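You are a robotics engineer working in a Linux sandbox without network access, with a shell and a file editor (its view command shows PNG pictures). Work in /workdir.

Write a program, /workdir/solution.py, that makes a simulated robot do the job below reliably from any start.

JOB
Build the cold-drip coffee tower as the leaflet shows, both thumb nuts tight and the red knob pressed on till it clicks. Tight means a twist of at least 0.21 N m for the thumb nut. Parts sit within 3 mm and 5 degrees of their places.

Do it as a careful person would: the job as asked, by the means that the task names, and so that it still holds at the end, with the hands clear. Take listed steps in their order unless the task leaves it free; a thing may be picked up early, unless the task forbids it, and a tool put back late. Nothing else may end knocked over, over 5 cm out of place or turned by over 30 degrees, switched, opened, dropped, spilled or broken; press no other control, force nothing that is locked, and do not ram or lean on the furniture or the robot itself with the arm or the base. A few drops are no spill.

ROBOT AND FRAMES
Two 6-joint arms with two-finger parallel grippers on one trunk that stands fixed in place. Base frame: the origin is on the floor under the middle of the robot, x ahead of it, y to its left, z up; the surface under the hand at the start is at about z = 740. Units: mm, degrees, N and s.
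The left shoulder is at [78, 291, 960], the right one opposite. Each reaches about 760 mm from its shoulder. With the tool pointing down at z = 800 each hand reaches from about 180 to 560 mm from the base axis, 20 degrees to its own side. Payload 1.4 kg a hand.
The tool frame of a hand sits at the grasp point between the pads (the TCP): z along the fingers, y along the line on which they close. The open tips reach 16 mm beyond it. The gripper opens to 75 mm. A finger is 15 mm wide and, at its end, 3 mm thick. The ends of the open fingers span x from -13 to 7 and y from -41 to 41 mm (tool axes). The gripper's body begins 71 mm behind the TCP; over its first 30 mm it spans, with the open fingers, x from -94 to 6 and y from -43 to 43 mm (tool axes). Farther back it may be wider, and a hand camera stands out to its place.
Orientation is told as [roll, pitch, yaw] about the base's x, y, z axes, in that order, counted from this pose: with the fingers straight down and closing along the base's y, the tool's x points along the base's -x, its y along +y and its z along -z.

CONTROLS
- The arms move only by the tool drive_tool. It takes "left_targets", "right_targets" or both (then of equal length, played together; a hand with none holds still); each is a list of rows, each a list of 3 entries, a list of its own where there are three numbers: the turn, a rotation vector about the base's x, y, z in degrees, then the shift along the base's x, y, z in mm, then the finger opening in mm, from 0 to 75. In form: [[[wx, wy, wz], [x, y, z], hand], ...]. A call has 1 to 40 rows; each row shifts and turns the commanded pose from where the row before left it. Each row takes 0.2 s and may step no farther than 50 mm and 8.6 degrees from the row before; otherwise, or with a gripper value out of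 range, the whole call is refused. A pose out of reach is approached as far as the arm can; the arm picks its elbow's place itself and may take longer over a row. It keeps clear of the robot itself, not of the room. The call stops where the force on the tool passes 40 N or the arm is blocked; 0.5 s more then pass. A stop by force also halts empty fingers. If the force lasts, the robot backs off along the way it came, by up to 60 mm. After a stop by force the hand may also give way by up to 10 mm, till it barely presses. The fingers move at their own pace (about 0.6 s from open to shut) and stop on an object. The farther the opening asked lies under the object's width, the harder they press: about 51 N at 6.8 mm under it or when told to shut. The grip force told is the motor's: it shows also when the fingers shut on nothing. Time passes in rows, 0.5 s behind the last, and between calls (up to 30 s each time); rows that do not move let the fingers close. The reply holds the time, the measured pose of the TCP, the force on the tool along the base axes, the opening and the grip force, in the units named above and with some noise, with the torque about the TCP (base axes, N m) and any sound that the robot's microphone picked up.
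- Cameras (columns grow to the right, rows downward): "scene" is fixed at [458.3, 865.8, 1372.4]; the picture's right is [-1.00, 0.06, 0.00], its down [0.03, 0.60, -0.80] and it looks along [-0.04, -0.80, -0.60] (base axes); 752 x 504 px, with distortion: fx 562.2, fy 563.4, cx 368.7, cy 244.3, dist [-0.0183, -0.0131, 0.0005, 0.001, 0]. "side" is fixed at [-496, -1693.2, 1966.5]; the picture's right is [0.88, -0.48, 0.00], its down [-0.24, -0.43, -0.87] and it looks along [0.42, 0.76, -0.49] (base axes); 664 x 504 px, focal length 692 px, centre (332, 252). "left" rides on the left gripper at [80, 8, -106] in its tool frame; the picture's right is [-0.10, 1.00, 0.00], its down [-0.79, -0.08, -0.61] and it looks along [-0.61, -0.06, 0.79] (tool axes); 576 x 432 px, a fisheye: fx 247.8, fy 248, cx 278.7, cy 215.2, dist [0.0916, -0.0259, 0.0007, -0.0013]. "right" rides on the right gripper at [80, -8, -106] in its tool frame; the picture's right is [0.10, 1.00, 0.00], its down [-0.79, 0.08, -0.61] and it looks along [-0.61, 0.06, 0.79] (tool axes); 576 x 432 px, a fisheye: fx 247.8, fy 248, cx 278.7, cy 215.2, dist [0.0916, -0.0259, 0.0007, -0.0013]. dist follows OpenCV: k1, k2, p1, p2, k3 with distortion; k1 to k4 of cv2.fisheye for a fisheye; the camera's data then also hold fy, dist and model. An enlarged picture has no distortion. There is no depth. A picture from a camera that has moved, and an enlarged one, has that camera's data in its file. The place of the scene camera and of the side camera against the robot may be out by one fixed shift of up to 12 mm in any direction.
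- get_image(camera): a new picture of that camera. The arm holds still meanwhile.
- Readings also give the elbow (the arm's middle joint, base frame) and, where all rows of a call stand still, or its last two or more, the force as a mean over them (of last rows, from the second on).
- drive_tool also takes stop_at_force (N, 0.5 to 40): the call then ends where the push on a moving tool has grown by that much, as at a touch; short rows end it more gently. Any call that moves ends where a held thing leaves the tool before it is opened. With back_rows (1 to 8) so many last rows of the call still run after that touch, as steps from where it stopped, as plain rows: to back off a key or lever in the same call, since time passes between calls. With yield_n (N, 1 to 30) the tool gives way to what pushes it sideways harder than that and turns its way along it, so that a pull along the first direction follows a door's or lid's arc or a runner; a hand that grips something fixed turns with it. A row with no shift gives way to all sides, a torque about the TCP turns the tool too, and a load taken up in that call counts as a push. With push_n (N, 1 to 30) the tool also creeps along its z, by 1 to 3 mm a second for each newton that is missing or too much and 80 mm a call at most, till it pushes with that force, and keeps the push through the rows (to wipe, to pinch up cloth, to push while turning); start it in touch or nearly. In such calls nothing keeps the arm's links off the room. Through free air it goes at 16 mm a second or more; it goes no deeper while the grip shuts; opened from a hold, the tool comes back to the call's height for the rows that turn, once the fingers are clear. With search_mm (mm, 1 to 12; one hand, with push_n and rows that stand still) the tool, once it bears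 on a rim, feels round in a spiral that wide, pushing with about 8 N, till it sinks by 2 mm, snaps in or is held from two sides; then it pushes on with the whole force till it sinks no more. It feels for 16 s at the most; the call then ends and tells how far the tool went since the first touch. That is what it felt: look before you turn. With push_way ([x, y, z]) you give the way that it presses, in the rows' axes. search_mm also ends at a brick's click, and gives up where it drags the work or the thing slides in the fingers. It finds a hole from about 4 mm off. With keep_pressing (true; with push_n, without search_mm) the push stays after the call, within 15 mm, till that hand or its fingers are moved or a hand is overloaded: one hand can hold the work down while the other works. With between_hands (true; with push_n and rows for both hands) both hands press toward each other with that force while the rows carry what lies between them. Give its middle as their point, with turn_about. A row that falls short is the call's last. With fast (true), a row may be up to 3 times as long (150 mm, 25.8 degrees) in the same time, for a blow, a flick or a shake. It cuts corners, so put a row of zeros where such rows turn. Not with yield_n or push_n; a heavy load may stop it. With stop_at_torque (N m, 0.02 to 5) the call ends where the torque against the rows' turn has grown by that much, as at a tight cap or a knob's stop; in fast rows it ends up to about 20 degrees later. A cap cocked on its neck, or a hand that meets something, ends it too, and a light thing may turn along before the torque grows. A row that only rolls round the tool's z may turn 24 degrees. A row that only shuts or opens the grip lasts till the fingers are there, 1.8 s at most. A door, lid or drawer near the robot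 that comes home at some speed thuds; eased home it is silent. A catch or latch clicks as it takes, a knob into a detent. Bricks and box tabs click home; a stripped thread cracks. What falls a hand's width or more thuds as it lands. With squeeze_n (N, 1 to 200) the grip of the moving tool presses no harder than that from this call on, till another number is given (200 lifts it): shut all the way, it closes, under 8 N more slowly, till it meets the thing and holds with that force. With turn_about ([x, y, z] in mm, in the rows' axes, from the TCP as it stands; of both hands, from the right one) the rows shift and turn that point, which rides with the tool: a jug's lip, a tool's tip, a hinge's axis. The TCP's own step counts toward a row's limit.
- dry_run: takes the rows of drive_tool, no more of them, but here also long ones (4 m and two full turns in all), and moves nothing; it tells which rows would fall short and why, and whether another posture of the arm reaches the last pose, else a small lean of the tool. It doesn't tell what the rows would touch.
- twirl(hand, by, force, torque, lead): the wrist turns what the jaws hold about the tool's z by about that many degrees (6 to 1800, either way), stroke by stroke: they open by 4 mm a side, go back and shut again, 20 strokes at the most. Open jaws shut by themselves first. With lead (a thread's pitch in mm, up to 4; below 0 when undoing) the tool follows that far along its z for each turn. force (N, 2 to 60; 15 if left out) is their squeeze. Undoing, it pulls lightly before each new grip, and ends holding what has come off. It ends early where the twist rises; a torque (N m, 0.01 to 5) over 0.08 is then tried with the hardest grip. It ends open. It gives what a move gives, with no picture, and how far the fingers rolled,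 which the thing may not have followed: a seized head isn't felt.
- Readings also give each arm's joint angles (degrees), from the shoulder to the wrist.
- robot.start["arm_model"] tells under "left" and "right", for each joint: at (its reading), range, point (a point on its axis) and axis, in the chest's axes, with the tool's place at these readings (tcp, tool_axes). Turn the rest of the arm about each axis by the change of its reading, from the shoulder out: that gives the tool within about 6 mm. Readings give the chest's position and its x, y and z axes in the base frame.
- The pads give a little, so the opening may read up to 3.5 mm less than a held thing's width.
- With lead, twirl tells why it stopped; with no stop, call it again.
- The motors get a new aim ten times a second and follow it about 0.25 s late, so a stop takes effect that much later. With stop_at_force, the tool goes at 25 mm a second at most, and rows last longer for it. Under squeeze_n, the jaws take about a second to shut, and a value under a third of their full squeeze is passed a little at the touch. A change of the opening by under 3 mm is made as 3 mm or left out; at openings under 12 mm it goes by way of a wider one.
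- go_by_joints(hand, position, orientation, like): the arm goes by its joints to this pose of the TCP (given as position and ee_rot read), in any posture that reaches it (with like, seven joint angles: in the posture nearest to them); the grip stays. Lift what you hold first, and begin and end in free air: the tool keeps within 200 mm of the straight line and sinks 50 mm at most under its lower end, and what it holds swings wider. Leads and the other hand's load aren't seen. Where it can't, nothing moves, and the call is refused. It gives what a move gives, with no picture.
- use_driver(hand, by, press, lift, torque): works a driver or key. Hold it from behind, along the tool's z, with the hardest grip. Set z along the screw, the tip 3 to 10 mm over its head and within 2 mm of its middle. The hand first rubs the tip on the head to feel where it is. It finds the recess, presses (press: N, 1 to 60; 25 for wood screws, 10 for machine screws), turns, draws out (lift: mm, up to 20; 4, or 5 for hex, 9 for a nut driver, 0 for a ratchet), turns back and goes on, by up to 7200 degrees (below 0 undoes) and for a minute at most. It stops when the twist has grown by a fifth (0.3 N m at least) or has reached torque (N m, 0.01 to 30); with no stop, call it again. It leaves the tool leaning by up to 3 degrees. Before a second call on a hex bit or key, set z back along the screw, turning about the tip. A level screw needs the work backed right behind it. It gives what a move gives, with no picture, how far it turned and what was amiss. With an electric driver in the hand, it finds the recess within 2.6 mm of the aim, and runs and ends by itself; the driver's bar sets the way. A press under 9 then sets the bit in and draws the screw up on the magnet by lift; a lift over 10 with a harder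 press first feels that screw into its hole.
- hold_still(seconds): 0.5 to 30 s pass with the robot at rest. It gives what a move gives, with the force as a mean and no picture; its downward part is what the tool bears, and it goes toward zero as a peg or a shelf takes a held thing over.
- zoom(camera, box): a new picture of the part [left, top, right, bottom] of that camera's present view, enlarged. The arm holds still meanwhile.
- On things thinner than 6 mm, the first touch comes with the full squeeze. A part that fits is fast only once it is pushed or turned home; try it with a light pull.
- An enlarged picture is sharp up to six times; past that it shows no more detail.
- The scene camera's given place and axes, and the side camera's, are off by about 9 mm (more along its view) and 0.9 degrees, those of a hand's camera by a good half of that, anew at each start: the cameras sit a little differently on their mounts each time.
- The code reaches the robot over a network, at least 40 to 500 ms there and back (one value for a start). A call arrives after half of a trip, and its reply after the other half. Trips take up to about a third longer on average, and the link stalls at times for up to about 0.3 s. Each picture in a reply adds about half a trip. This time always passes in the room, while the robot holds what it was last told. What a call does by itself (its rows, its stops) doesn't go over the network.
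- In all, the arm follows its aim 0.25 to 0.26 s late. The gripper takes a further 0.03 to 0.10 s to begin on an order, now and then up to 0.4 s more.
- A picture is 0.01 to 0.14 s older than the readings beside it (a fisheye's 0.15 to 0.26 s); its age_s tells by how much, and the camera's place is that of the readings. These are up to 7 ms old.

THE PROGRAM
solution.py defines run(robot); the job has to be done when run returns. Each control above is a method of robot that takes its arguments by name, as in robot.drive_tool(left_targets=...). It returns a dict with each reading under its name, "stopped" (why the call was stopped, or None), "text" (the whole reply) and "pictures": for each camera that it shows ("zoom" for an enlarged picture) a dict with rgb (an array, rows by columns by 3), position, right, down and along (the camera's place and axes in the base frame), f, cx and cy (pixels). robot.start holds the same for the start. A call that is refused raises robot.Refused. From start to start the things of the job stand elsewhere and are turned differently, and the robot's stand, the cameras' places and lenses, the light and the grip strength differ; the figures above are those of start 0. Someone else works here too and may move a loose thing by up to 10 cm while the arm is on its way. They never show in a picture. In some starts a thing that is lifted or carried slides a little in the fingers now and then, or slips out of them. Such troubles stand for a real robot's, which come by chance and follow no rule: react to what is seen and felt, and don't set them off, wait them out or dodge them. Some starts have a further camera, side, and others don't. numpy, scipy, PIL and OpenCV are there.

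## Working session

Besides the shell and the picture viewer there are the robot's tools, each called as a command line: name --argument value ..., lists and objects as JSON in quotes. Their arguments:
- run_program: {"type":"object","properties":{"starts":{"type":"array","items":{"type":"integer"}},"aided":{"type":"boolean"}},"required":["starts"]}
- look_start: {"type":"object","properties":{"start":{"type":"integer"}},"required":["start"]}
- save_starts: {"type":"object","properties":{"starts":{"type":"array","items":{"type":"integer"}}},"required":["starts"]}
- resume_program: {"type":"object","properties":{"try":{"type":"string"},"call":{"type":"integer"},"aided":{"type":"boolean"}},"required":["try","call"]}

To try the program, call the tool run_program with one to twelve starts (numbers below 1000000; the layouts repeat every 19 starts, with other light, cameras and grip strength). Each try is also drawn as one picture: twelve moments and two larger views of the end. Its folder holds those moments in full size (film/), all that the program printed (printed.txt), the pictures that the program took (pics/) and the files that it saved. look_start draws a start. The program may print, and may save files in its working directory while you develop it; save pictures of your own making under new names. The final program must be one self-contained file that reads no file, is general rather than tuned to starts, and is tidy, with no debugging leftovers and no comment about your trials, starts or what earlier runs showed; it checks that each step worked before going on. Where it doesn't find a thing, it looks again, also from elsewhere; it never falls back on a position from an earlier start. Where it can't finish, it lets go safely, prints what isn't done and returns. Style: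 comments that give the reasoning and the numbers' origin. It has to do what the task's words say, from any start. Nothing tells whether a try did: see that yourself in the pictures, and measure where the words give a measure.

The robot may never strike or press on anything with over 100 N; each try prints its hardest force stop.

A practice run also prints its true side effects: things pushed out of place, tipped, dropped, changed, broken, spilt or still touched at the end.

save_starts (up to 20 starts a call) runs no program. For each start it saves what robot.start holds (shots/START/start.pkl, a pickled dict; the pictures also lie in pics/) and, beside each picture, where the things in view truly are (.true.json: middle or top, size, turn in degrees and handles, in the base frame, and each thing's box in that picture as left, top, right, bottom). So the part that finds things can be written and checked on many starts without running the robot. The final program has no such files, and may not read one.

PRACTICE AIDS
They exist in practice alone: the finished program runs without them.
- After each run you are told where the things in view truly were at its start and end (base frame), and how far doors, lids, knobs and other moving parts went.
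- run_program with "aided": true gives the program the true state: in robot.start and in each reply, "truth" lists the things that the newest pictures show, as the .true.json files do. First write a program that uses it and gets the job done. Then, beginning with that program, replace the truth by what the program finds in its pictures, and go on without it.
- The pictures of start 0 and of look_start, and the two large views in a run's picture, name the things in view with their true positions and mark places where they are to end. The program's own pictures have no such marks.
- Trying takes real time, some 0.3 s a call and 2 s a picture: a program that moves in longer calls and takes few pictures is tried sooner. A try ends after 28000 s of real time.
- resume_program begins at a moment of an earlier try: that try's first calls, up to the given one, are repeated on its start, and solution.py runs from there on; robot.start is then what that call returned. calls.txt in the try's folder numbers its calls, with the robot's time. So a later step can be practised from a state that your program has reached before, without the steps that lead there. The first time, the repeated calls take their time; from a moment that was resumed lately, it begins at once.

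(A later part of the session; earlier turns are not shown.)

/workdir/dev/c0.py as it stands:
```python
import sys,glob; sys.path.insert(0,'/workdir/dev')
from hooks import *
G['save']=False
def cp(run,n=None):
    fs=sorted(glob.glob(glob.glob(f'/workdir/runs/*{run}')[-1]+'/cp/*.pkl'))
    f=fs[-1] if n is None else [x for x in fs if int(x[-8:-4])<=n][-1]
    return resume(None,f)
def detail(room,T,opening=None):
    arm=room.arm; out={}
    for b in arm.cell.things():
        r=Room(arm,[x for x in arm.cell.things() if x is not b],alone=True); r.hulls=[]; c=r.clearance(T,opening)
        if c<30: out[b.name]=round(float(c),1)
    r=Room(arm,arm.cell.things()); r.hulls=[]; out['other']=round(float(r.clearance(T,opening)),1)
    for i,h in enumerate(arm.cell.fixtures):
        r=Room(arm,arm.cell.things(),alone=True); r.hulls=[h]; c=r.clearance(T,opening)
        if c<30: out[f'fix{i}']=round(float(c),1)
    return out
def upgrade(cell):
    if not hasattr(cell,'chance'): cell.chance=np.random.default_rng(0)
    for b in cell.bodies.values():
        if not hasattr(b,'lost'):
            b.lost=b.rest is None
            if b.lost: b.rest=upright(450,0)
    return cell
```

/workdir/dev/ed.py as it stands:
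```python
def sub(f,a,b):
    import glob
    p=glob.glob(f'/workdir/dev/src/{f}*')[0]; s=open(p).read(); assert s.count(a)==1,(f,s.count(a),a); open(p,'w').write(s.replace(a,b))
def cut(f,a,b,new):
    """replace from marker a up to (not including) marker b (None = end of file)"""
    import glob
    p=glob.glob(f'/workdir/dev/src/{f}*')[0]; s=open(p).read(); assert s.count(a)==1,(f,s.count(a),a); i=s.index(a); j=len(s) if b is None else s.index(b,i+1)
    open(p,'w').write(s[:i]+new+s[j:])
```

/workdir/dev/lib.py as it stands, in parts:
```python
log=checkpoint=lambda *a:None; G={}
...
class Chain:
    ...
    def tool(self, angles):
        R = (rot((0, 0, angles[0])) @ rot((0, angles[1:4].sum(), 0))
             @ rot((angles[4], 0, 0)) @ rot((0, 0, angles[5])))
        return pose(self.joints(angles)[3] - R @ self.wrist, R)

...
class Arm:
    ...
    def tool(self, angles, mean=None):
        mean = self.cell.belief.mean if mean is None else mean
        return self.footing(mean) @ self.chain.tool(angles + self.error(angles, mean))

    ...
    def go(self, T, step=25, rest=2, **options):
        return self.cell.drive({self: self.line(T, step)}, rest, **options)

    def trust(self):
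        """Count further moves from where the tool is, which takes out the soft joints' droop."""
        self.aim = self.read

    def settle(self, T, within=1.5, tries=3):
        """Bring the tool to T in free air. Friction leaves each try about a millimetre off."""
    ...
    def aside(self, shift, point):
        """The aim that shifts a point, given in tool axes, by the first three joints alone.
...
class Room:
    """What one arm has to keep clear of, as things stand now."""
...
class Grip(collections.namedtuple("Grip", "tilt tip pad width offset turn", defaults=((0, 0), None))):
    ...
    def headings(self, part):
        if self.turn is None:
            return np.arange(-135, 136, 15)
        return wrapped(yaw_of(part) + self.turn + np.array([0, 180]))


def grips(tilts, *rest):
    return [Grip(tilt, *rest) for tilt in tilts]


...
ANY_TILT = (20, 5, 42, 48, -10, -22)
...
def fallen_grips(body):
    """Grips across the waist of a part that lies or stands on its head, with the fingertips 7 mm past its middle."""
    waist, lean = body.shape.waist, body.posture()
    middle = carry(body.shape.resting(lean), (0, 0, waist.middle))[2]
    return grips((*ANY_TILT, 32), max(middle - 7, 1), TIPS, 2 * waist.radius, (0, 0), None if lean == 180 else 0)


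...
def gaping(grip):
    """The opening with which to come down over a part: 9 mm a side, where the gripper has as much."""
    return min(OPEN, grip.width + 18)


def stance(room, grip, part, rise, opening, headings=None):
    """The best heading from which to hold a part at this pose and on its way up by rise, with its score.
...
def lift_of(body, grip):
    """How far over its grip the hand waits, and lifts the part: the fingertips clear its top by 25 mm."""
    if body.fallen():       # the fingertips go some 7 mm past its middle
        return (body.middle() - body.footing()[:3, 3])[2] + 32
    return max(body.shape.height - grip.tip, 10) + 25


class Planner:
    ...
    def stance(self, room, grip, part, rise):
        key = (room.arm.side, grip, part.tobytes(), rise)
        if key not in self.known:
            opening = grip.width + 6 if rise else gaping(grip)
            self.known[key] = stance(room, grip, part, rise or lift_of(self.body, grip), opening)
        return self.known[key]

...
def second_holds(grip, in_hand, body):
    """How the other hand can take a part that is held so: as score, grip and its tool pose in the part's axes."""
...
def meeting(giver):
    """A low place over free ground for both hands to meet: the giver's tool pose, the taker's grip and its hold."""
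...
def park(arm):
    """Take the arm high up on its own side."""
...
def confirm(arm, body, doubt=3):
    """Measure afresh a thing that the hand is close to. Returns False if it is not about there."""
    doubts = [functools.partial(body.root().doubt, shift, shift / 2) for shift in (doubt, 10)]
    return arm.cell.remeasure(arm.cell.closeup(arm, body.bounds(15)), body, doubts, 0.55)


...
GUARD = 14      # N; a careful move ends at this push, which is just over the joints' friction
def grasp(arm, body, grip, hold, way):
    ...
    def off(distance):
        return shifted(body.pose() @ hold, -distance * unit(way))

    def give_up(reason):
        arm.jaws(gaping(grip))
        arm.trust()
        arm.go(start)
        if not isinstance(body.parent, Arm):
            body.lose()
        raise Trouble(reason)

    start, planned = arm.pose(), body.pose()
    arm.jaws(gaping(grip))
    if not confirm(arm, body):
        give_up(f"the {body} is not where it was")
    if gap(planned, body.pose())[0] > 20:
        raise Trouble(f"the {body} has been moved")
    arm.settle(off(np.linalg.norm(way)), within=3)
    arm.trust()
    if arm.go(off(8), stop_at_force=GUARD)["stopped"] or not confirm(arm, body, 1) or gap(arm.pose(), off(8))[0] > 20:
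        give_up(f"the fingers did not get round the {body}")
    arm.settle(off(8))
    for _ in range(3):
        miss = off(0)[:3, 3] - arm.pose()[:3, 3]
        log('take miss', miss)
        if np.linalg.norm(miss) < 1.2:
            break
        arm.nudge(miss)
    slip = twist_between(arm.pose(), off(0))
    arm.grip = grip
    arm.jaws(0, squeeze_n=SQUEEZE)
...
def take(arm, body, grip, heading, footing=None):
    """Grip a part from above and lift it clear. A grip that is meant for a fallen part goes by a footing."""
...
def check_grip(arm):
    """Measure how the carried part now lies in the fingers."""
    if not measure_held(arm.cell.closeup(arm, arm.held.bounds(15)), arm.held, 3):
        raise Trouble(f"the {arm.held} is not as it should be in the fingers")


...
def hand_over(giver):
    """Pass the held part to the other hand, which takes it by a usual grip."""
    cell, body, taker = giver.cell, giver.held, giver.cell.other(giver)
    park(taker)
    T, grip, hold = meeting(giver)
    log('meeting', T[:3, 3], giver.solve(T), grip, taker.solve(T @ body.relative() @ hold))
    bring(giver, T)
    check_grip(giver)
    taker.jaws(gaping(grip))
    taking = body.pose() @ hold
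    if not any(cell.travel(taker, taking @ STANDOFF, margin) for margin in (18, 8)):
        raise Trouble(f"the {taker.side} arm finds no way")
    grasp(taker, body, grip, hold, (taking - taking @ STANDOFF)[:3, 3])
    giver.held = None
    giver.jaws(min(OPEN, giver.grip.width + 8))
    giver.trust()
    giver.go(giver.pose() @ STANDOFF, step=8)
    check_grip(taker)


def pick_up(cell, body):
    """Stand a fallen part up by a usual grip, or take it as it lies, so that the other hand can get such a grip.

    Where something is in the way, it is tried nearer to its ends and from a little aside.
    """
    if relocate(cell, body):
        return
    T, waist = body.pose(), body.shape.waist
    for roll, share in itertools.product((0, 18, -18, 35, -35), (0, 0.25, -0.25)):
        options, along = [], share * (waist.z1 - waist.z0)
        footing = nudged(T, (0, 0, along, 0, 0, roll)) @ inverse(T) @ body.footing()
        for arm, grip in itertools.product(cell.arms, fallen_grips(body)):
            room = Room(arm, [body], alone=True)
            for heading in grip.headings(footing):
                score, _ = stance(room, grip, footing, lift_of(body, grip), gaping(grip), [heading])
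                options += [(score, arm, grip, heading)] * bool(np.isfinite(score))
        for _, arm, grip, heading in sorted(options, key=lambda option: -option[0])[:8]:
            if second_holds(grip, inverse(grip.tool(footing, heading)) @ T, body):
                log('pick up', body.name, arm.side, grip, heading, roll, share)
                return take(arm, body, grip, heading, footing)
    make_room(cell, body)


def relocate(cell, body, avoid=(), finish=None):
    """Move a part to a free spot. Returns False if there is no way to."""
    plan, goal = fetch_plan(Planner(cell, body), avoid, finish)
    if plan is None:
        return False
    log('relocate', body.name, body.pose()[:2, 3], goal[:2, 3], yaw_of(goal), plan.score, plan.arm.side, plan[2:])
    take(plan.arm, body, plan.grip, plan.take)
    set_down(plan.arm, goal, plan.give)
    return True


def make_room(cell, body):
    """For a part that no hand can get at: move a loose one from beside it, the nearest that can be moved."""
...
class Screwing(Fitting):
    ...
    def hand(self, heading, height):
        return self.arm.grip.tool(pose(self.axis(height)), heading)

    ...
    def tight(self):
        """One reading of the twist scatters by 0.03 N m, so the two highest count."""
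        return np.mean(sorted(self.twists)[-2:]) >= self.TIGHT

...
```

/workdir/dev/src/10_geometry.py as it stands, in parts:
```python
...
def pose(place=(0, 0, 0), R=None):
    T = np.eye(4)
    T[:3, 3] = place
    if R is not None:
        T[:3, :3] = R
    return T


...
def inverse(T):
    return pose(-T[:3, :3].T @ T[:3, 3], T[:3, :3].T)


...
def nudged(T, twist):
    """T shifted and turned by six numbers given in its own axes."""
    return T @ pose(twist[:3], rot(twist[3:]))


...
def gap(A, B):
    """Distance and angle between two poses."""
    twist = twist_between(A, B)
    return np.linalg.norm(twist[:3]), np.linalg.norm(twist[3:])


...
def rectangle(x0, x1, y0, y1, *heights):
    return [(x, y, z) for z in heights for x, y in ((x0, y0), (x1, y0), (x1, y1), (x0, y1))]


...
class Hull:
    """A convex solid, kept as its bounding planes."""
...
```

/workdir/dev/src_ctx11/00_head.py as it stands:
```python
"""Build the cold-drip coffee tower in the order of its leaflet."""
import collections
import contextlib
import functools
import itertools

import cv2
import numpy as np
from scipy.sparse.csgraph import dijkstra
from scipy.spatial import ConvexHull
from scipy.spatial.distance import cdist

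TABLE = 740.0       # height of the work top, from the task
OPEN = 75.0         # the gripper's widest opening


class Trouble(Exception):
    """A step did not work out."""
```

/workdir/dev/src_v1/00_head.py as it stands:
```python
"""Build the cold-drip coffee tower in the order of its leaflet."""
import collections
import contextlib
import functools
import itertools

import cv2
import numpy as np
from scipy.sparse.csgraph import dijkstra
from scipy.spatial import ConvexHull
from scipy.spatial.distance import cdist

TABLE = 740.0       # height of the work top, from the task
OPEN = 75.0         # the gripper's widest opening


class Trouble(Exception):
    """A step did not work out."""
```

```bash
cd /workdir/dev; cat src/72_looking.py; cat src/00_head.py
```

```text
# ---------------------------------------------------------------------------
# Getting about, and looking
# ---------------------------------------------------------------------------

def park(arm):
    """Take the arm high up on its own side."""
    for margin in (18, 8):
        for x, y, z in ((290, 400, 1040), (260, 450, 1050), (380, 420, 1060), (300, 300, 1100)):
            place = np.array([x, arm.sign * y, z])
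            T = pose(place, attitude(arm.bearing(place), 30))
            if gap(arm.pose(), T)[0] < 30 or (Room(arm).rate([T]) > 15 and arm.cell.travel(arm, T, margin)):
                return


def bring(arm, T, *later):
    """Take the arm to T, slowly if the way is narrow. The other arm makes way for that, and for the later poses."""
    other = arm.cell.other(arm)
    if min(ball_gap(arm.balls(each), other.balls()) for each in (T, *later)) < 15:
        park(other)
    if not arm.cell.travel(arm, T):
        park(other)
        if not any(arm.cell.travel(arm, T, margin) for margin in (18, 10, 5)):
            raise Trouble(f"the {arm.side} arm finds no way")


def watch(arm, points, busy=(), first=None, distances=(210, 280, 360), dips=(12, 28, 45), blocked=1):
    """Take the arm to where its camera has a clear view of the points. Returns whether it got there.

    The other hand will pass through the busy poses. A camera tells little along its line of sight,
    so if a first one looks from a given place, this one should look across that line. At most the
    share blocked of the points may be hidden.
    """
    cell, target = arm.cell, points.mean(axis=0)
    worker, room = cell.other(arm), Room(arm)
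    room.balls = np.vstack([room.balls] + [worker.balls(T) for T in busy])
    poses = [arm.vantage(target, arm.bearing(target) + turn, dip, distance)
             for turn in range(-60, 61, 15) for dip in dips for distance in distances]
    here, options = arm.pose(), []
    for T in [here] * bool(busy) + poses:
        camera = T @ arm.camera.relative()
        eye, angles = camera[:3, 3], arm.solve(T)
        # The fingers fill the view from 30 degrees off the tool's z on.
        local = (target - eye) @ T[:3, :3]
        if arm.leeway(angles) > 6 and -0.5 < local[0] / local[2] < 0.1 and abs(local[1]) < 0.4 * local[2]:
            along = 1 if first is None else unit((target - first)[:2]) @ unit((target - eye)[:2])
            score = 5 * np.sqrt(1.001 - along ** 2) - np.linalg.norm(target - eye) / 70 - abs(angles[4]) / 60
            hidden = cell.hidden(points, eye, arm, planned=True).mean()
            options += [(score - 10 * hidden + 0.7 * (T is here), T)] * bool(hidden <= blocked)
    options = (T for _, T in sorted(options, key=lambda option: -option[0]) if room.clearance(T) > 14)
    options = list(itertools.islice(options, 4))
    return any(T is here or cell.travel(arm, T, margin) for margin in (18, 9) for T in options)


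def look(cell, points, **ranges):
    """An enlarged view of the points by the nearer hand, or else by the other; None if neither gets one."""
    for arm in sorted(cell.arms, key=lambda arm: -arm.sign * points[:, 1].mean()):
        park(cell.other(arm))
        if watch(arm, points, blocked=0.6, **ranges):
            return cell.closeup(arm, points)
    return None


def confirm(arm, body, doubt=3):
    """Measure afresh a thing that the hand is close to. Returns False if it is not about there."""
    doubts = [functools.partial(body.root().doubt, shift, shift / 2) for shift in (doubt, 10)]
    return arm.cell.remeasure(arm.cell.closeup(arm, body.bounds(15)), body, doubts, 0.55)


def measure_held(view, body, doubt):
    """Measure a held part. Carrying lets it slide in the fingers by some millimetres and degrees at times."""
    doubts = [functools.partial(body.doubt_grip, shift, 1.5 * shift) for shift in (doubt, 5, 10)]
    return body.parent.cell.remeasure(view, body, doubts, 0.42)


def grounds(cell, body, view, centre, reach, pitch):
    """A grid of the points round the centre on which the body could rest in sight: on the top, or on a slab."""
    line = np.arange(-reach, reach + 1, pitch)
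    grid = centre[:2] + np.stack(np.meshgrid(line, line), axis=-1).reshape(-1, 2)
    others = [other for other in cell.things() if other is not body and other.kind != "leaflet"]
    free = np.all([other.distance(grid) > 0 for other in others if not other.shape.slab], axis=0)
    free &= cell.on_top(grid, 8)        # the top's edge and the floor's planks would pass for a lying rod
    if body.kind != "leaflet":      # nothing gets on or behind the leaflet, whose pictures pass for many things
        ahead, aside = ((grid - cell.bodies["leaflet"].pose()[:2, 3]) @ cell.bodies["leaflet"].pose()[:2, :2]).T
        free &= (ahead < 5) | (np.abs(aside) > 210)
    layers = [(free & (other.distance(grid) == 0), other.pose()[2, 3] + other.shape.slab[2])
              for other in others if other.shape.slab]
    layers.append((free & ~np.any([mask for mask, _ in layers], axis=0), TABLE))
    points = np.vstack([np.pad(grid[mask], ((0, 0), (0, 1)), constant_values=z) for mask, z in layers])
    camera, tops = view.camera.pose(), points + (0, 0, min(body.shape.height, 2 * body.shape.radius) - 1)
    shown = view.lens.shows(carry(inverse(camera), points), 12)
    return points[shown & ~cell.hidden(tops, camera[:3, 3], view.camera.parent, body)]


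def blank_known(cell, view):
    """Wipe from the view the edges within 4 mm of those of the known things, which could pass for a lost one.

    The leaflet's print is only dimmed, as a part may show in front of it.
    """
    back, weights = inverse(view.camera.pose()), np.ones(view.field.shape[:2], np.float32)

    def paint(T, points, radius, weight):
        points = carry(back @ T, points)
        for point in points[view.lens.shows(points, -20)]:
            size = int(radius * view.lens.focal[0] / np.linalg.norm(point))
            cv2.circle(weights, view.lens.pixels(point).astype(int), size, weight, -1)

    foot = np.linspace((0, -210, 0), (0, 210, 0), 60)
    face = [foot + (x, 0, z) for x, z in np.linspace((0, 0), LEAFLET_TOP, 42)]
    paint(cell.bodies["leaflet"].pose(), np.vstack(face), 6, 0.5)
    paint(cell.bodies["leaflet"].pose(), foot, 8, 0)
    for body in cell.things():
        paint(body.pose(), body.shape.edges(inverse(back @ body.pose())[:3, 3], 3)[0], 4, 0)
    view.field *= weights[..., None]


def sightings(cell, body, view, centre, reach, pitch, slanted=False):
    """For each way in which the body can rest, its two likeliest poses near the centre: as score and pose, best first.

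    The score is the agreement of its edges with the picture's, times the likeness of its colour.
    """
    shape = body.shape
    back, wood, places = inverse(view.camera.pose()), wood_tint(view), grounds(cell, body, view, centre, reach, pitch)
    if wood is None or len(places) == 0:
        return []
    origins, tints = carry(back, places).astype(np.float32)[:, None], tint(view.image()) - wood
    blur = 0.7 * pitch * view.lens.focal[0] / np.linalg.norm(carry(back, centre))

    def drawn(T, points):
        return view.lens.pixels(origins + (carry(T, points) @ back[:3, :3].T).astype(np.float32))

    def rate(T):
        seen = back @ shifted(T, (*centre[:2], TABLE))
        _, rings, colour, spread = LYING_CARAFE if shape.shown(T) is SHAPES["carafe"].lying else SIGNS[body.kind]
        marks = np.vstack([ring(*each, count=8) for each in rings])
        points, ways = shape.shown(T).edges(inverse(seen)[:3, 3], 3 + shape.extent / 10)
        scores = np.maximum(view.agreement(drawn(T, points), view.draw(seen, points, ways)[1], blur), 0).mean(axis=1)
        # Light falls differently on a fallen part, so its colour may stray farther than the signs allow.
        scores *= likeness(sample(tints, drawn(T, marks)).mean(axis=1), colour, 1.5 * np.array(spread))
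        if body.kind == "valve":        # only its black tip tells which way round it lies
            foot, top = sample(tints, drawn(T, [(0, 0, 6), (0, 0, 92)]))[..., 0].T
            scores *= 1 + np.clip(top - foot, -0.3, 0.3)
        return scores

    found = []
    for lean, spin in shape.slants if slanted else [(lean, 0) for lean in shape.leans]:
        span = 180 if (shape.slab or body.kind in ("long", "short")) and not slanted else 360
        yaws = np.arange(0, span, min(100 * pitch / shape.extent, 15)) if lean % 180 or shape.slab else (0,)
        poses = [upright(0, 0, yaw, 0) @ shape.resting(lean, spin) for yaw in yaws]
        scores = np.array([rate(T) for T in poses])
        for _ in range(2):
            turn, place = np.unravel_index(scores.argmax(), scores.shape)
            found.append((scores[turn, place], shifted(poses[turn], places[place])))
            # From one side, a part on a slab looks much like one on the top behind it, so each level gets its turn.
            scores[:, np.linalg.norm((places - places[place]) * (1, 1, 5), axis=1) < 30] = 0
    return sorted(found, key=lambda each: -each[0])


def slanting(body):
    return min(abs(lean - lean_of(body.pose())) for lean in body.shape.leans) > 0.5


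def suppose(body, T, shift):
    """Put the body at a sighting, with doubts that reach half way to the next lean that was tried."""
    body.put(None, T, np.zeros(6))
    body.doubt(shift, *((2 * shift, 3, 6) if slanting(body) else
                        (2 * shift, 1.5, 4) if body.fallen() else (shift, 0.3, 0.3)))


def examine(cell, body, T):
    """Look at a sighting from close by and from two sides, and put the body there if it fits the views."""
    suppose(body, T, 3)
    centre, points, views, poses, eye = body.middle(), body.bounds(25), [], [], None
    others = [other for other in cell.things() if other is not body and other.kind != "leaflet"]
    propped = body.name in STEPS and any(other.distance(centre[:2]) < body.shape.extent for other in others)
    for _ in range(2):
        view = look(cell, points, first=eye, distances=(230, 280, 340), dips=(32, 45))
        if view:
            eye = view.camera.pose()[:3, 3]
            found = sightings(cell, body, view, centre, 30, 1.5)
            found += sightings(cell, body, view, centre, 30, 2.5, slanted=True)[:5] if propped else []
            poses += [T for score, T in found if score > 0.12]
            views.append(view)
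    checkpoint(cell, 'examine', (body, views, centre))  # dev
    # A lying part's boldest piece looks the same either way round, so it is also tried end for end about that.
    poses += [nudged(T, (0, 0, 2 * body.shape.tubes[0].middle, 180, 0, 0)) for T in poses if round(lean_of(T)) == 90]
    poses = [T for T in poses if all(gap(other.pose(), T)[0] > 16 for other in others if other.kind == body.kind)]

    def rating(T):
        """Of two poses that both fit, the one that explains more edges is the true one.

        A slant needs something to lean on, and has to fit better, as it is freer.
        """
        suppose(body, T, 2.5)
        if slanting(body) and all(ball_gap(body.balls(), other.balls()) > 10 for other in others):
            return 0
        fits = [cell.compare(view, body) for view in views]
        log('examine', body.name, T[:3, 3], round(lean_of(T)), [fit and (round(fit.quality, 2), fit.count, round(fit.share, 1), round(fit.surprise, 1)) for fit in fits])
        if not all(fit and fit.share > 0.4 and fit.surprise < 4 for fit in fits):
            return 0
        count = sum(fit.count for fit in fits)
        quality = sum(fit.count * fit.quality for fit in fits) / count - 0.06 * slanting(body)
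        return count * (quality - 0.5) * (quality > 0.6)

    reads = {arm: arm.read for arm in cell.arms}
    best, T = max(((rating(T), T) for T in poses), key=lambda each: each[0], default=(0, T))
    suppose(body, T, 2.5)
    seen = best > 0 and any([cell.measure(view, body, least=0.55) for view in views])
    cell.recall(reads)
    if not seen:
        body.lose()
    return seen


def seek(cell, body):
    """Look for a lost thing round its last known place, from two sides, and then all over the top.

    Clear sightings are examined at once, and faint ones when nothing better has turned up.
    """
    last, pending, tried = body.pose()[:2, 3], [], []
    spots = [np.array([x, y]) for x in (290, 480, 650) for y in (-490, -300, -100, 100, 300, 490)]
    spots = sorted((spot for spot in spots if cell.on_top(spot, -90)), key=lambda spot: np.linalg.norm(spot - last))
    for count, spot in enumerate([last, last, *spots]):
        centre = np.r_[spot, TABLE + body.shape.height / 2]
        view = look(cell, ring(140, 0) + centre, distances=(330, 400), dips=(45, 55) if count % 2 else (60, 70))
        checkpoint(cell, 'seek', (body, view, centre))  # dev
        if view:
            blank_known(cell, view)
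            pending = sorted(pending + sightings(cell, body, view, centre, 130, 3), key=lambda each: -each[0])
        least = 0.12 if count in (1, len(spots) + 1) else 0.22
        for score, T in pending[:4 * (count + 1)]:
            middle = carry(T, (0, 0, body.shape.height / 2))
            if score > least and all(np.linalg.norm((middle - place)[:2]) > 22 for place in tried):
                log('sighting', body.name, T[:3, 3], round(lean_of(T)), round(score, 2))
                tried.append(middle)
                if examine(cell, body, T):
                    log('found', body.name, body.middle(), round(lean_of(body.pose())))
                    return
    raise Trouble(f"the {body} is not to be found")
"""Build the cold-drip coffee tower in the order of its leaflet."""
import collections
import contextlib
import copy
import functools
import itertools

import cv2
import numpy as np
from scipy.sparse.csgraph import dijkstra
from scipy.spatial import ConvexHull
from scipy.spatial.distance import cdist

TABLE = 740.0       # height of the work top, from the task
OPEN = 75.0         # the gripper's widest opening


class Trouble(Exception):
    """A step did not work out."""
```

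```bash
cd /workdir/dev; cat pk2.py; cat ed.py; grep -n "PLATFORM" -B8 -A6 src/20_shapes.py; grep -n "tight\[1\]" -B22 -A22 src/60_room.py
```

```text
from ex import *
import time
G['verbose']=0
class Did(Exception): pass
def fake_take(arm,body,grip,heading,footing=None):
    raise Did(f"take {body.name} {arm.side} tilt {grip.tilt} tip {grip.tip:.1f} heading {heading:.0f} {'usual' if footing is None else 'fallen'}")
lib.take=fake_take; lib.log=lambda *a:None
for a in sys.argv[1:]:
    cell,body,views,centre,truth=load(a); ok=redo(cell,body,views,centre); t=time.time()
    try: pick_up(cell,body); r='?'
    except (Did,Trouble) as e: r=repr(e)
    print(a,body.name,ok,body.middle().round(),round(lean_of(body.pose())),r,round(time.time()-t,1))
def sub(f,a,b):
    import glob
    p=glob.glob(f'/workdir/dev/src/{f}*')[0]; s=open(p).read(); assert s.count(a)==1,(f,s.count(a),a); open(p,'w').write(s.replace(a,b))
def cut(f,a,b,new):
    """replace from marker a up to (not including) marker b (None = end of file)"""
    import glob
    p=glob.glob(f'/workdir/dev/src/{f}*')[0]; s=open(p).read(); assert s.count(a)==1,(f,s.count(a),a); i=s.index(a); j=len(s) if b is None else s.index(b,i+1)
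    open(p,'w').write(s[:i]+new+s[j:])
175-FINGER = [(16, -5, 3), (0, -19, 6), (-12, -31, 8), (-24, -43, 13), (-35, -57, 19), (-47, -92, 25), (-62, -95, 26)]
176-HOUSING = [Hull(rectangle(-95, 7, -46, 46, -57, -82)),
177-           Hull(np.vstack([ring(31, z, -44, 8) for z in (-80, -195)])),     # motors
178-           Hull(rectangle(-95, -70, -17, 17, -80, -107))]
179-CAMERA_MOUNT = [Hull(rectangle(-15, 75, -14, 14, -110, -124)), Hull(rectangle(70, 104, -24, 24, -98, -132))]
180-FINGER_HULLS = {side: [Hull([corner for z, back, thick in rows
181-                             for corner in rectangle(back, 6, 0, side * thick, z)])
182-                       for rows in (FINGER[:3], FINGER[2:5], FINGER[4:])] for side in (1, -1)}
183:PLATFORM = Hull(rectangle(-110, 160, -440, 440, 780, 860))      # what the arms stand on, in the base frame
184-
185-
186-def hand_solids(opening, camera=True):
187-    """The hand's convex pieces, each with its shift along the tool's y."""
188-    return ([(hull, side * opening / 2) for side, hulls in FINGER_HULLS.items() for hull in hulls]
189-            + [(hull, 0) for hull in HOUSING + CAMERA_MOUNT * camera])
35-        if any(self.arm.leeway(self.arm.solve(T)) < 4 for T in poses):
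36-            return -np.inf
37-        return min(self.clearance(T, opening, load) for T in poses)
38-
39-    def route(self, goal, margin):
40-        """Joint angles from here to the goal's, found on a road map that is checked only where used."""
41-        arm = self.arm
42-        load = arm.held.balls(arm.held.relative()) if arm.held else None
43-        ends = np.array([arm.angles, goal])
44-        weight = np.array([6, 5, 5, 4, 3, 2])       # about the mm that a degree of each joint moves the hand
45-
46-        def spare(angles):
47-            """Clearance beyond what is asked, which is less than the margin only near a tight end."""
48-            away = np.maximum(np.linalg.norm((ends - angles) * weight, axis=1) - 100, 0)
49-            asked = np.min(tight + 0.2 * away, initial=margin)
50-            return self.clearance(arm.tool(angles), load=load) - asked
51-
52-        def free(a, b):
53-            count = int(np.linalg.norm((b - a) * weight) / (0.8 * margin)) + 2
54-            return all(spare(angles) > 0 for angles in chance.permutation(np.linspace(a, b, count)))
55-
56-        tight = np.array([self.clearance(arm.tool(angles), load=load) - 1.5 for angles in ends])
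57:        if tight[1] < -1.5:
58-            return None
59-        chance = arm.cell.chance
60-        nodes, checked = list(ends), {}
61-        lifts = [arm.solve(shifted(T, way * length)) for T in map(arm.tool, ends)
62-                 for way in (np.array([0, 0, 1]), -T[:3, 2]) for length in (40, 90, 160, 230)]
63-        for count in (0, 0, 60, 200):
64-            guesses = [ends[0] + chance.random() * (ends[1] - ends[0]) + chance.normal((0, -12, 0, 0, 0, 0), 20)
65-                       for _ in range(count)] or lifts * bool(checked)
66-            nodes += [angles for angles in guesses if arm.leeway(angles) > 4 and spare(angles) > 0]
67-            cost = cdist(np.array(nodes) * weight, np.array(nodes) * weight) + 40
68-            for _ in range(80):
69-                for (i, j), passable in checked.items():
70-                    cost[i, j] = cost[j, i] = cost[i, j] if passable else np.inf
71-                length, before = dijkstra(cost, indices=1, return_predecessors=True)
72-                if np.isinf(length[0]):
73-                    break
74-                way = [0]
75-                while way[-1] != 1:
76-                    way.append(before[way[-1]])
77-                for i, j in itertools.pairwise(way):
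78-                    if (i, j) not in checked:
79-                        checked[i, j] = free(nodes[i], nodes[j])
```

```bash
cd /workdir/dev; cat sol_drop2.py; cat sol_run.py; cat src/50_arm.py
```

```text
"""practice only: let parts fall near the edges of other things, and recover them"""
import sys,os; sys.path.insert(0,'/workdir/dev')
from hooks import *
import hooks
COUNT=5
def drop(cell,name,rng,wild=False):
    body=cell.bodies[name]
    plan=Planner(cell,body).best(body.pose(),body.pose())
    if plan is None: raise Trouble('no plan')
    take(plan.arm,body,plan.grip,plan.take); arm=plan.arm; room=Room(arm,[body],alone=True)
    others=[o for o in cell.things() if o is not body and o.shape.slab and o.parent is None]
    for _ in range(20000):
        x,y,z,heading,tx,ty=rng.uniform((310,-300,790,-60,-12,-12),(560,350,930,60,12,12))
        if wild: tx,ty=rng.uniform(-130,130,2); z+=40
        if wild and np.hypot(tx,ty)<60: continue
        d=min(o.distance(np.array([x,y])) for o in others)
        if wild:
            if min(o.distance(np.array([x,y])) for o in cell.things() if o is not body)<35 or not cell.on_top(np.array([x,y]),130): continue
        elif not 0<d<max(body.shape.radius*.8,20) and not (body.shape.slab and 0<d<50): continue
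        T=arm.placing(upright(x,y,yaw_of(body.pose()),z),arm.bearing(np.array([x,y]))+heading); T=pose((x,y,z),rot((tx,ty,0)))@pose((-x,-y,-z))@T
        if arm.leeway(arm.solve(T))>8 and cell.on_top(np.array([x,y]),50) and room.clearance(T,75,body.balls(body.relative()))>15: break
    else: raise Trouble('no drop place')
    bring(arm,T); log('dropping',name,body.middle(),lean_of(body.pose()),d)
    arm.held=None; arm.jaws(min(75,arm.grip.width+12)); body.lose(); cell.call('hold_still',seconds=2)
_ex=lib.examine
def examine(cell,body,T):
    G['ex']=G.get('ex',0)+1
    if G['ex']>7: raise Trouble('test limit')
    return _ex(cell,body,T)
lib.examine=examine
_seek=lib.seek
def seek(cell,body):
    G['ex']=0; return _seek(cell,body)
lib.seek=seek
def run(robot):
    start=int(os.getcwd().split('start')[-1]); rng=np.random.default_rng(start)
    def job(robot):
        cell=Cell(robot); survey(cell); G['verbose']=1
        cell.site=cell.bodies['base'].pose()
        wild=start>=200
        for name in rng.permutation(['lid','disc','collar','mesh','carafe','knob','nut 1'] if wild else [n for n in STEPS if n!='valve'])[:COUNT]:
            name=str(name)
            try: drop(cell,name,rng,wild)
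            except Trouble as e:
                lib.log('TROUBLE',name,'drop',e)
                if not cell.bodies[name].lost and not any(a.held for a in cell.arms): continue
            for i in range(2):
                checkpoint(cell,name)
                try:
                    tidy(cell,name); b=cell.bodies[name]
                    if lean_of(b.pose())>4 or b.pose()[2,3]>TABLE+5:
                        if not relocate(cell,b): make_room(cell,b); raise Trouble('room made')
                    lib.log('DONE',name,cell.bodies[name].middle()); break
                except Trouble as e: lib.log('TROUBLE',name,e)
            else:
                lib.log('TROUBLE',name,'GIVEN UP')
                if any(a.held for a in cell.arms): return
                for b in cell.bodies.values():
                    if b.lost: b.put(None,upright(900,900),ON_TABLE)
                    elif b.fallen(): b.fallen=bool; return
    lib.run=job
    dev_run(robot,raw=False)
import sys; sys.path.insert(0,'/workdir/dev')
from hooks import *
def run(robot):
    dev_run(robot,raw=True)
# ---------------------------------------------------------------------------
# The arms
# ---------------------------------------------------------------------------

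class Arm:
    """One arm. Its methods take and give true poses; only read and aim are as the motors tell.

    The true joint angles differ from the read ones by an offset, a part that grows with
    the angle (sag), and play that changes as the joint moves; and the arm's foot sits
    shifted and leaning. The belief holds all four.
    """

    MIDDLE = np.array([0, 10, 100, 40, 0, 0])               # angles of a usual working posture
    SAG = np.array([0, 0.25, 0, -0.25, -0.4, 0])            # degrees per radian that gravity adds, as measured
    PLAY = np.array([0.15, 0.15, 0.15, 0.3, 0.3, 0.3])      # what the other errors leave unexplained

    def __init__(self, cell, side):
        start, belief = cell.robot.start, cell.belief
        self.cell, self.side, self.sign = cell, side, 1 if side == "left" else -1
        self.chain = Chain(start["arm_model"][side], start["chest position"])
        self.offset, self.sag = belief.add([0.8, 1, 0.8, 2.5, 2.5, 3.5]), belief.add([0.25] * 6)
        self.play, self.mount = belief.add(self.PLAY), belief.add([9, 4, 2.5, 0.4, 1.2])
        self.angles = self.chain.angles(self.chain.start)[0]
        self.note(start)
        self.aim, self.opening, self.held, self.grip = self.read, OPEN, None, None
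        self.camera = Camera(self, start["pictures"][side])
        self.fingers = Frame(belief)
        self.fingers.put(self, np.eye(4), [0.1, 0.1, 0.1, 0.05, 0.05, 0.05])

    def note(self, reply):
        roll, pitch, yaw = reply[self.side + "_ee_rot"]
        R = rot((0, 0, yaw)) @ rot((0, pitch, 0)) @ rot((roll, 0, 0)) @ DOWN
        self.note_pose(pose(reply[self.side + "_position"], R))
        self.width, self.twist = reply[self.side + "_grip_width"], reply[self.side + "_torque"][2]
        self.force = np.array(reply.get(self.side + "_mean force", reply[self.side + "_contact_force"]))

    def note_pose(self, read):
        angles = self.chain.angles(read)[0]
        self.cell.belief.fade(self.play, np.exp(-np.abs(angles - self.angles) / 15), self.PLAY)
        self.read, self.angles = read, angles

    def error(self, angles, mean):
        return mean[self.offset] + mean[self.play] + (self.SAG + mean[self.sag]) * np.radians(angles - self.MIDDLE)

    def footing(self, mean):
        """Where the mount's errors carry the arm as a whole."""
        return nudged(pose(self.chain.foot), np.r_[mean[self.mount], 0]) @ pose(-self.chain.foot)

    def tool(self, angles, mean=None):
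        mean = self.cell.belief.mean if mean is None else mean
        return self.footing(mean) @ self.chain.tool(angles + self.error(angles, mean))

    def pose(self, mean=None):
        return self.tool(self.angles, mean)

    def slots(self):
        return np.r_[self.offset, self.sag, self.play, self.mount]

    def doubt(self, shift, turn):
        """The tool may be off by more than its play explains: the shift by the arm, the turn by the wrist."""
        self.cell.belief.loosen(self.play, np.repeat([shift / 8, turn / 2], 3))

    def holds(self):
        """Whether the jaws stand at the width of the gripped part; the pads give by up to 3.5 mm."""
        return -5 < self.width - self.grip.width < 2.5

    def placing(self, place, heading):
        """The tool pose, at this heading, that holds the held part upright at the place. A slab takes its turn too."""
        hand = inverse(self.held.relative())
        turn = heading - np.degrees(np.arctan2(-hand[0, 1], hand[1, 1]))
        if self.held.shape.slab:
            turn += wrapped(yaw_of(place) - turn, 180)
        return pose(place[:3, 3], rot((0, 0, turn))) @ hand

    def solve(self, T):
        """The angles, as they would be read, that bring the tool truly to T."""
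        mean = self.cell.belief.mean
        true = self.chain.angles(inverse(self.footing(mean)) @ T)[0]
        return true - self.error(true - self.error(true, mean), mean)

    def leeway(self, angles):
        """Degrees to the nearest joint limit. Under 15 degrees of bend the elbow counts as stretched."""
        return min((angles - self.chain.low).min(), (self.chain.high - angles).min(), angles[2] - 15)

    def rows(self, path):
        """Rows that take the aim through these read poses."""
        rows = []
        for T in path:
            turn, shift = rotvec(T[:3, :3] @ self.aim[:3, :3].T), T[:3, 3] - self.aim[:3, 3]
            rows.append([turn.tolist(), shift.tolist(), float(self.opening)])
            self.aim = T
        return rows

    def line(self, T, step=25):
        """Read poses on the straight way from the aim to the true pose T."""
        return between(self.aim, self.chain.tool(self.solve(T)), step, 6)

    def go(self, T, step=25, rest=2, **options):
        return self.cell.drive({self: self.line(T, step)}, rest, **options)

    def trust(self):
        """Count further moves from where the tool is, which takes out the soft joints' droop."""
        self.aim = self.read

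    def settle(self, T, within=1.5, tries=3):
        """Bring the tool to T in free air. Friction leaves each try about a millimetre off."""
        for _ in range(tries):
            distance, angle = gap(self.pose(), T)
            if distance < within and angle < within:
                return
            self.trust()
            self.go(T)

    def aside(self, shift, point):
        """The aim that shifts a point, given in tool axes, by the first three joints alone.

        The wrist sticks over its first 0.6 degrees, which would spoil a small move by 2 mm.
        """
        angles, steps = self.chain.angles(self.aim)[0], np.eye(6)[:3]
        slopes = [carry(self.chain.tool(angles + step), point) - carry(self.aim, point) for step in 0.01 * steps]
        return self.chain.tool(angles + 0.01 * np.linalg.solve(np.transpose(slopes), shift) @ steps)

    def nudge(self, shift, point=None, **options):
        """Shift the TCP, or another point that rides with the tool, by a few millimetres."""
        point = np.zeros(3) if point is None else carry(inverse(self.pose()), point)
        return self.cell.drive({self: between(self.aim, self.aside(shift, point), 3, 6)}, **options)

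    def wriggle(self, shift, point, sway, turn):
        """Make a nudge slowly, while the point sways by so many mm and the tool turns to and fro about it.

        The three swings have different periods, so that they meet in ever new ways, and all end together.
        """
        point, up, path = carry(inverse(self.pose()), point), self.pose()[2, :3], []
        for row in range(1, 37):
            x, y, yaw = np.sin(2 * np.pi * row / np.array([9, 12, 6])) * (sway, sway, turn)
            T = self.aside(np.sqrt(row / 36) * shift + (x, y, 0), point)
            path.append(T @ pose(point, rot(yaw * up)) @ pose(-point))
        return self.cell.drive({self: path})

    def jaws(self, opening, **options):
        self.opening = opening
        return self.cell.drive({self: [self.aim]}, 2, **options)

    def vantage(self, target, heading, dip, distance):
        """The tool pose from which the hand's camera looks at the target along this heading and dip.

        The sight line runs 18 degrees off the tool's z, clear of the fingertips at 33.
        """
        R = attitude(heading, 72 - dip)
        eye = target - distance * rot((0, 0, heading)) @ rot((0, dip, 0))[:, 0]
        return pose(eye - R @ self.camera.relative()[:3, 3], R)

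    def bearing(self, point):
        """The heading along which the arm reaches straight out to the point."""
        return np.degrees(np.arctan2(*(point[:2] - self.chain.foot[:2])[::-1]))

    def balls(self, T=None, opening=None):
        """Hand and links as the other arm has to avoid them, with a margin for both arms' errors."""
        T = self.pose() if T is None else T
        hand = hand_balls(self.opening if opening is None else opening)
        return np.vstack([carry_balls(T, hand), self.chain.balls(self.chain.angles(T)[0])]) + (0, 0, 0, 12)
```

```bash
cd /workdir/dev; cat > /tmp/e.py <<'EOF'
from ed import *
sub('50_arm','''        """Bring the tool to T in free air. Friction leaves each try about a millimetre off."""
        for _ in range(tries):
            distance, angle = gap(self.pose(), T)
            if distance < within and angle < within:
                return
            self.trust()
            self.go(T)
''','''        """Bring the tool to T in free air. Friction leaves each try about a millimetre off. Returns the mm left."""
        for _ in range(tries):
            if max(gap(self.pose(), T)) < within:
                break
            self.trust()
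            self.go(T)
        return gap(self.pose(), T)[0]
''')
sub('75_hands','''    if arm.go(off(8), stop_at_force=GUARD)["stopped"] or not confirm(arm, body, 1) or gap(arm.pose(), off(8))[0] > 20:
        give_up(f"the fingers did not get round the {body}")
    arm.settle(off(8))
''','''    stopped = arm.go(off(8), stop_at_force=GUARD)["stopped"]
    # A free hand droops by a centimetre and then settles within 5 mm. One that stays farther off rests on something.
    if stopped or not confirm(arm, body, 1) or gap(arm.pose(), off(8))[0] > 20 or arm.settle(off(8)) > 7:
        give_up(f"the fingers did not get round the {body}")
''')
sub('75_hands','''    park(taker)
    T, grip, hold = meeting(giver)
''','''    park(taker)
    check_grip(giver)
    T, grip, hold = meeting(giver)
''')
cut('75_hands','''    Where something is in the way, it is tried nearer''','''def relocate(''','''    A hold nearer to one end leaves more room for the other hand. Where something is in the way, the hand rolls aside.
    """
    if relocate(cell, body):
        return
    T, waist = body.pose(), body.shape.waist
    for roll in (0, 18, -18, 35, -35):
        choices = []
        for share in (0, 0.25, -0.25):
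            options, along = [], share * (waist.z1 - waist.z0)
            footing = nudged(T, (0, 0, along, 0, 0, roll)) @ inverse(T) @ body.footing()
            for arm, grip in itertools.product(cell.arms, fallen_grips(body)):
                room = Room(arm, [body], alone=True)
                for heading in grip.headings(footing):
                    score, _ = stance(room, grip, footing, lift_of(body, grip), gaping(grip), [heading])
                    options += [(score - 4 * abs(share), arm, grip, heading)] * bool(np.isfinite(score))
            for score, arm, grip, heading in sorted(options, key=lambda option: -option[0])[:8]:
                for margin, _, _ in second_holds(grip, inverse(grip.tool(footing, heading)) @ T, body)[:1]:
                    log('option', roll, share, arm.side, grip.tilt, heading, round(score, 1), round(margin, 1))
                    choices.append((score + 1.5 * margin, arm, body, grip, heading, footing))
        if choices:
            log('pick up', body.name, roll, max(choices, key=lambda choice: choice[0])[3:5])
            return take(*max(choices, key=lambda choice: choice[0])[1:])
    make_room(cell, body)


''')
sub('70_plan','grips((*ANY_TILT, 32), max','grips((*ANY_TILT, 32, 55), max')
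sub('60_room','''        if tight[1] < -1.5:
            return None
''','''        if tight[1] < -1.5:     # the goal itself touches something
            return None
''')
sub('20_shapes','''PLATFORM = Hull(rectangle(-110, 160, -440, 440, 780, 860))      # what the arms stand on, in the base frame
''','''
# The platform that the arms stand on, in the base frame, as measured in the fixed cameras' pictures.
PLATFORM = Hull(rectangle(-110, 160, -440, 440, 780, 860))
''')
EOF
PYTHONPATH=. python3 /tmp/e.py && python3 build.py && grep -n "def gap" -A6 src/10_geometry.py; cd /workdir; for d in runs/047_*; do grep -h -E "pick up" -B30 $d/printed.txt | grep -E "found|pick up" | sed "s#^#$(basename $d) #" | cut -c1-150; done | head -60
```

```text
67:def gap(A, B):
68-    """Distance and angle between two poses."""
69-    twist = twist_between(A, B)
70-    return np.linalg.norm(twist[:3]), np.linalg.norm(twist[3:])
71-
72-
73-def between(A, B, step, turn):
```

```bash
cd /workdir; ls runs | tail -14; ls runs/047_start207 | head; cat dev/lg.sh; cat dev/ex.py | head -60
```

```text
046_start66
046_start67
047_start204
047_start205
047_start206
047_start207
047_start68
047_start69
047_start70
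047_start71
047_start72
047_start73
047_start74
047_start75
calls.txt
cp
film
film.png
log.txt
pics
printed.txt
solution.py
v
#!/bin/bash
# lg.sh RUN [grep-pattern]
cat $(ls -d /workdir/runs/*$1 | tail -1)/log.txt | sed -E 's/np\.(float|int)64//g; s/Grip\(tilt=//; s/, pad=[^)]*\), width=[0-9]+, offset=\(0, 0\), turn=None\)//; s/ +/ /g; s/\[ /[/g; s/([0-9]\.[0-9]{2})[0-9]+/\1/g; s/ t[0-9]+ r([0-9]+)\]/ r\1]/' | grep -E "${2:-.}" | cut -c1-${W:-170}
"""ex.py [-q] RUN:call ... : redo a saved examination offline, and show its views"""
from c0 import *
import time
def load(a):
    r,c=a.split(':'); d=glob.glob(f'/workdir/runs/*{r}')[-1]
    f=[x for x in sorted(glob.glob(d+'/cp/*.examine')) if int(x[-12:-8])<=int(c)][-1]
    return load_file(f)
def load_file(f):
    cell,tag,(body,views,centre,truth)=resume(None,f); return cell,body,views,centre,truth
def redo(cell,body,views,centre,quiet=True):
    it=iter(views); old=lib.look,lib.log,lib.checkpoint
    def look(*a,**k):
        v=next(it,None)
        if v: cell.recall(v.reads)
        return v
    lib.look=look; lib.checkpoint=lambda *a:None; lib.log=(lambda *a:None) if quiet else print
    try: return examine(cell,body,pose(centre-(0,0,body.shape.height/2)))
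    finally: lib.look,lib.log,lib.checkpoint=old
if __name__=='__main__':
    G['verbose']=0; ims=[]
    for a in [a for a in sys.argv[1:] if a[0]!='-']:
        cell,body,views,centre,truth=load(a); t=time.time()
        print(a,body.name,centre,[(t['centre'],t['tilt']) for t in truth if NAMES.get(t['name'])==body.kind])
        if '-n' not in sys.argv:
            ok=redo(cell,body,views,centre,'-q' in sys.argv); print('  ->',ok,body.middle(),round(lean_of(body.pose())),round(time.time()-t,1))
        for v in views:
            im=cv2.resize((255*(v.rgb/255.)**.7).astype(np.uint8)[::-1,::-1,::-1],(330,330),interpolation=cv2.INTER_AREA); cv2.putText(im,a[-8:],(3,14),0,.5,(0,255,255),1,cv2.LINE_AA); ims.append(im)
    C=4; ims+=[np.zeros_like(ims[0])]*(-len(ims)%C)
    cv2.imwrite('/workdir/pics/m.png',np.vstack([np.hstack(ims[i:i+C]) for i in range(0,len(ims),C)]))
```

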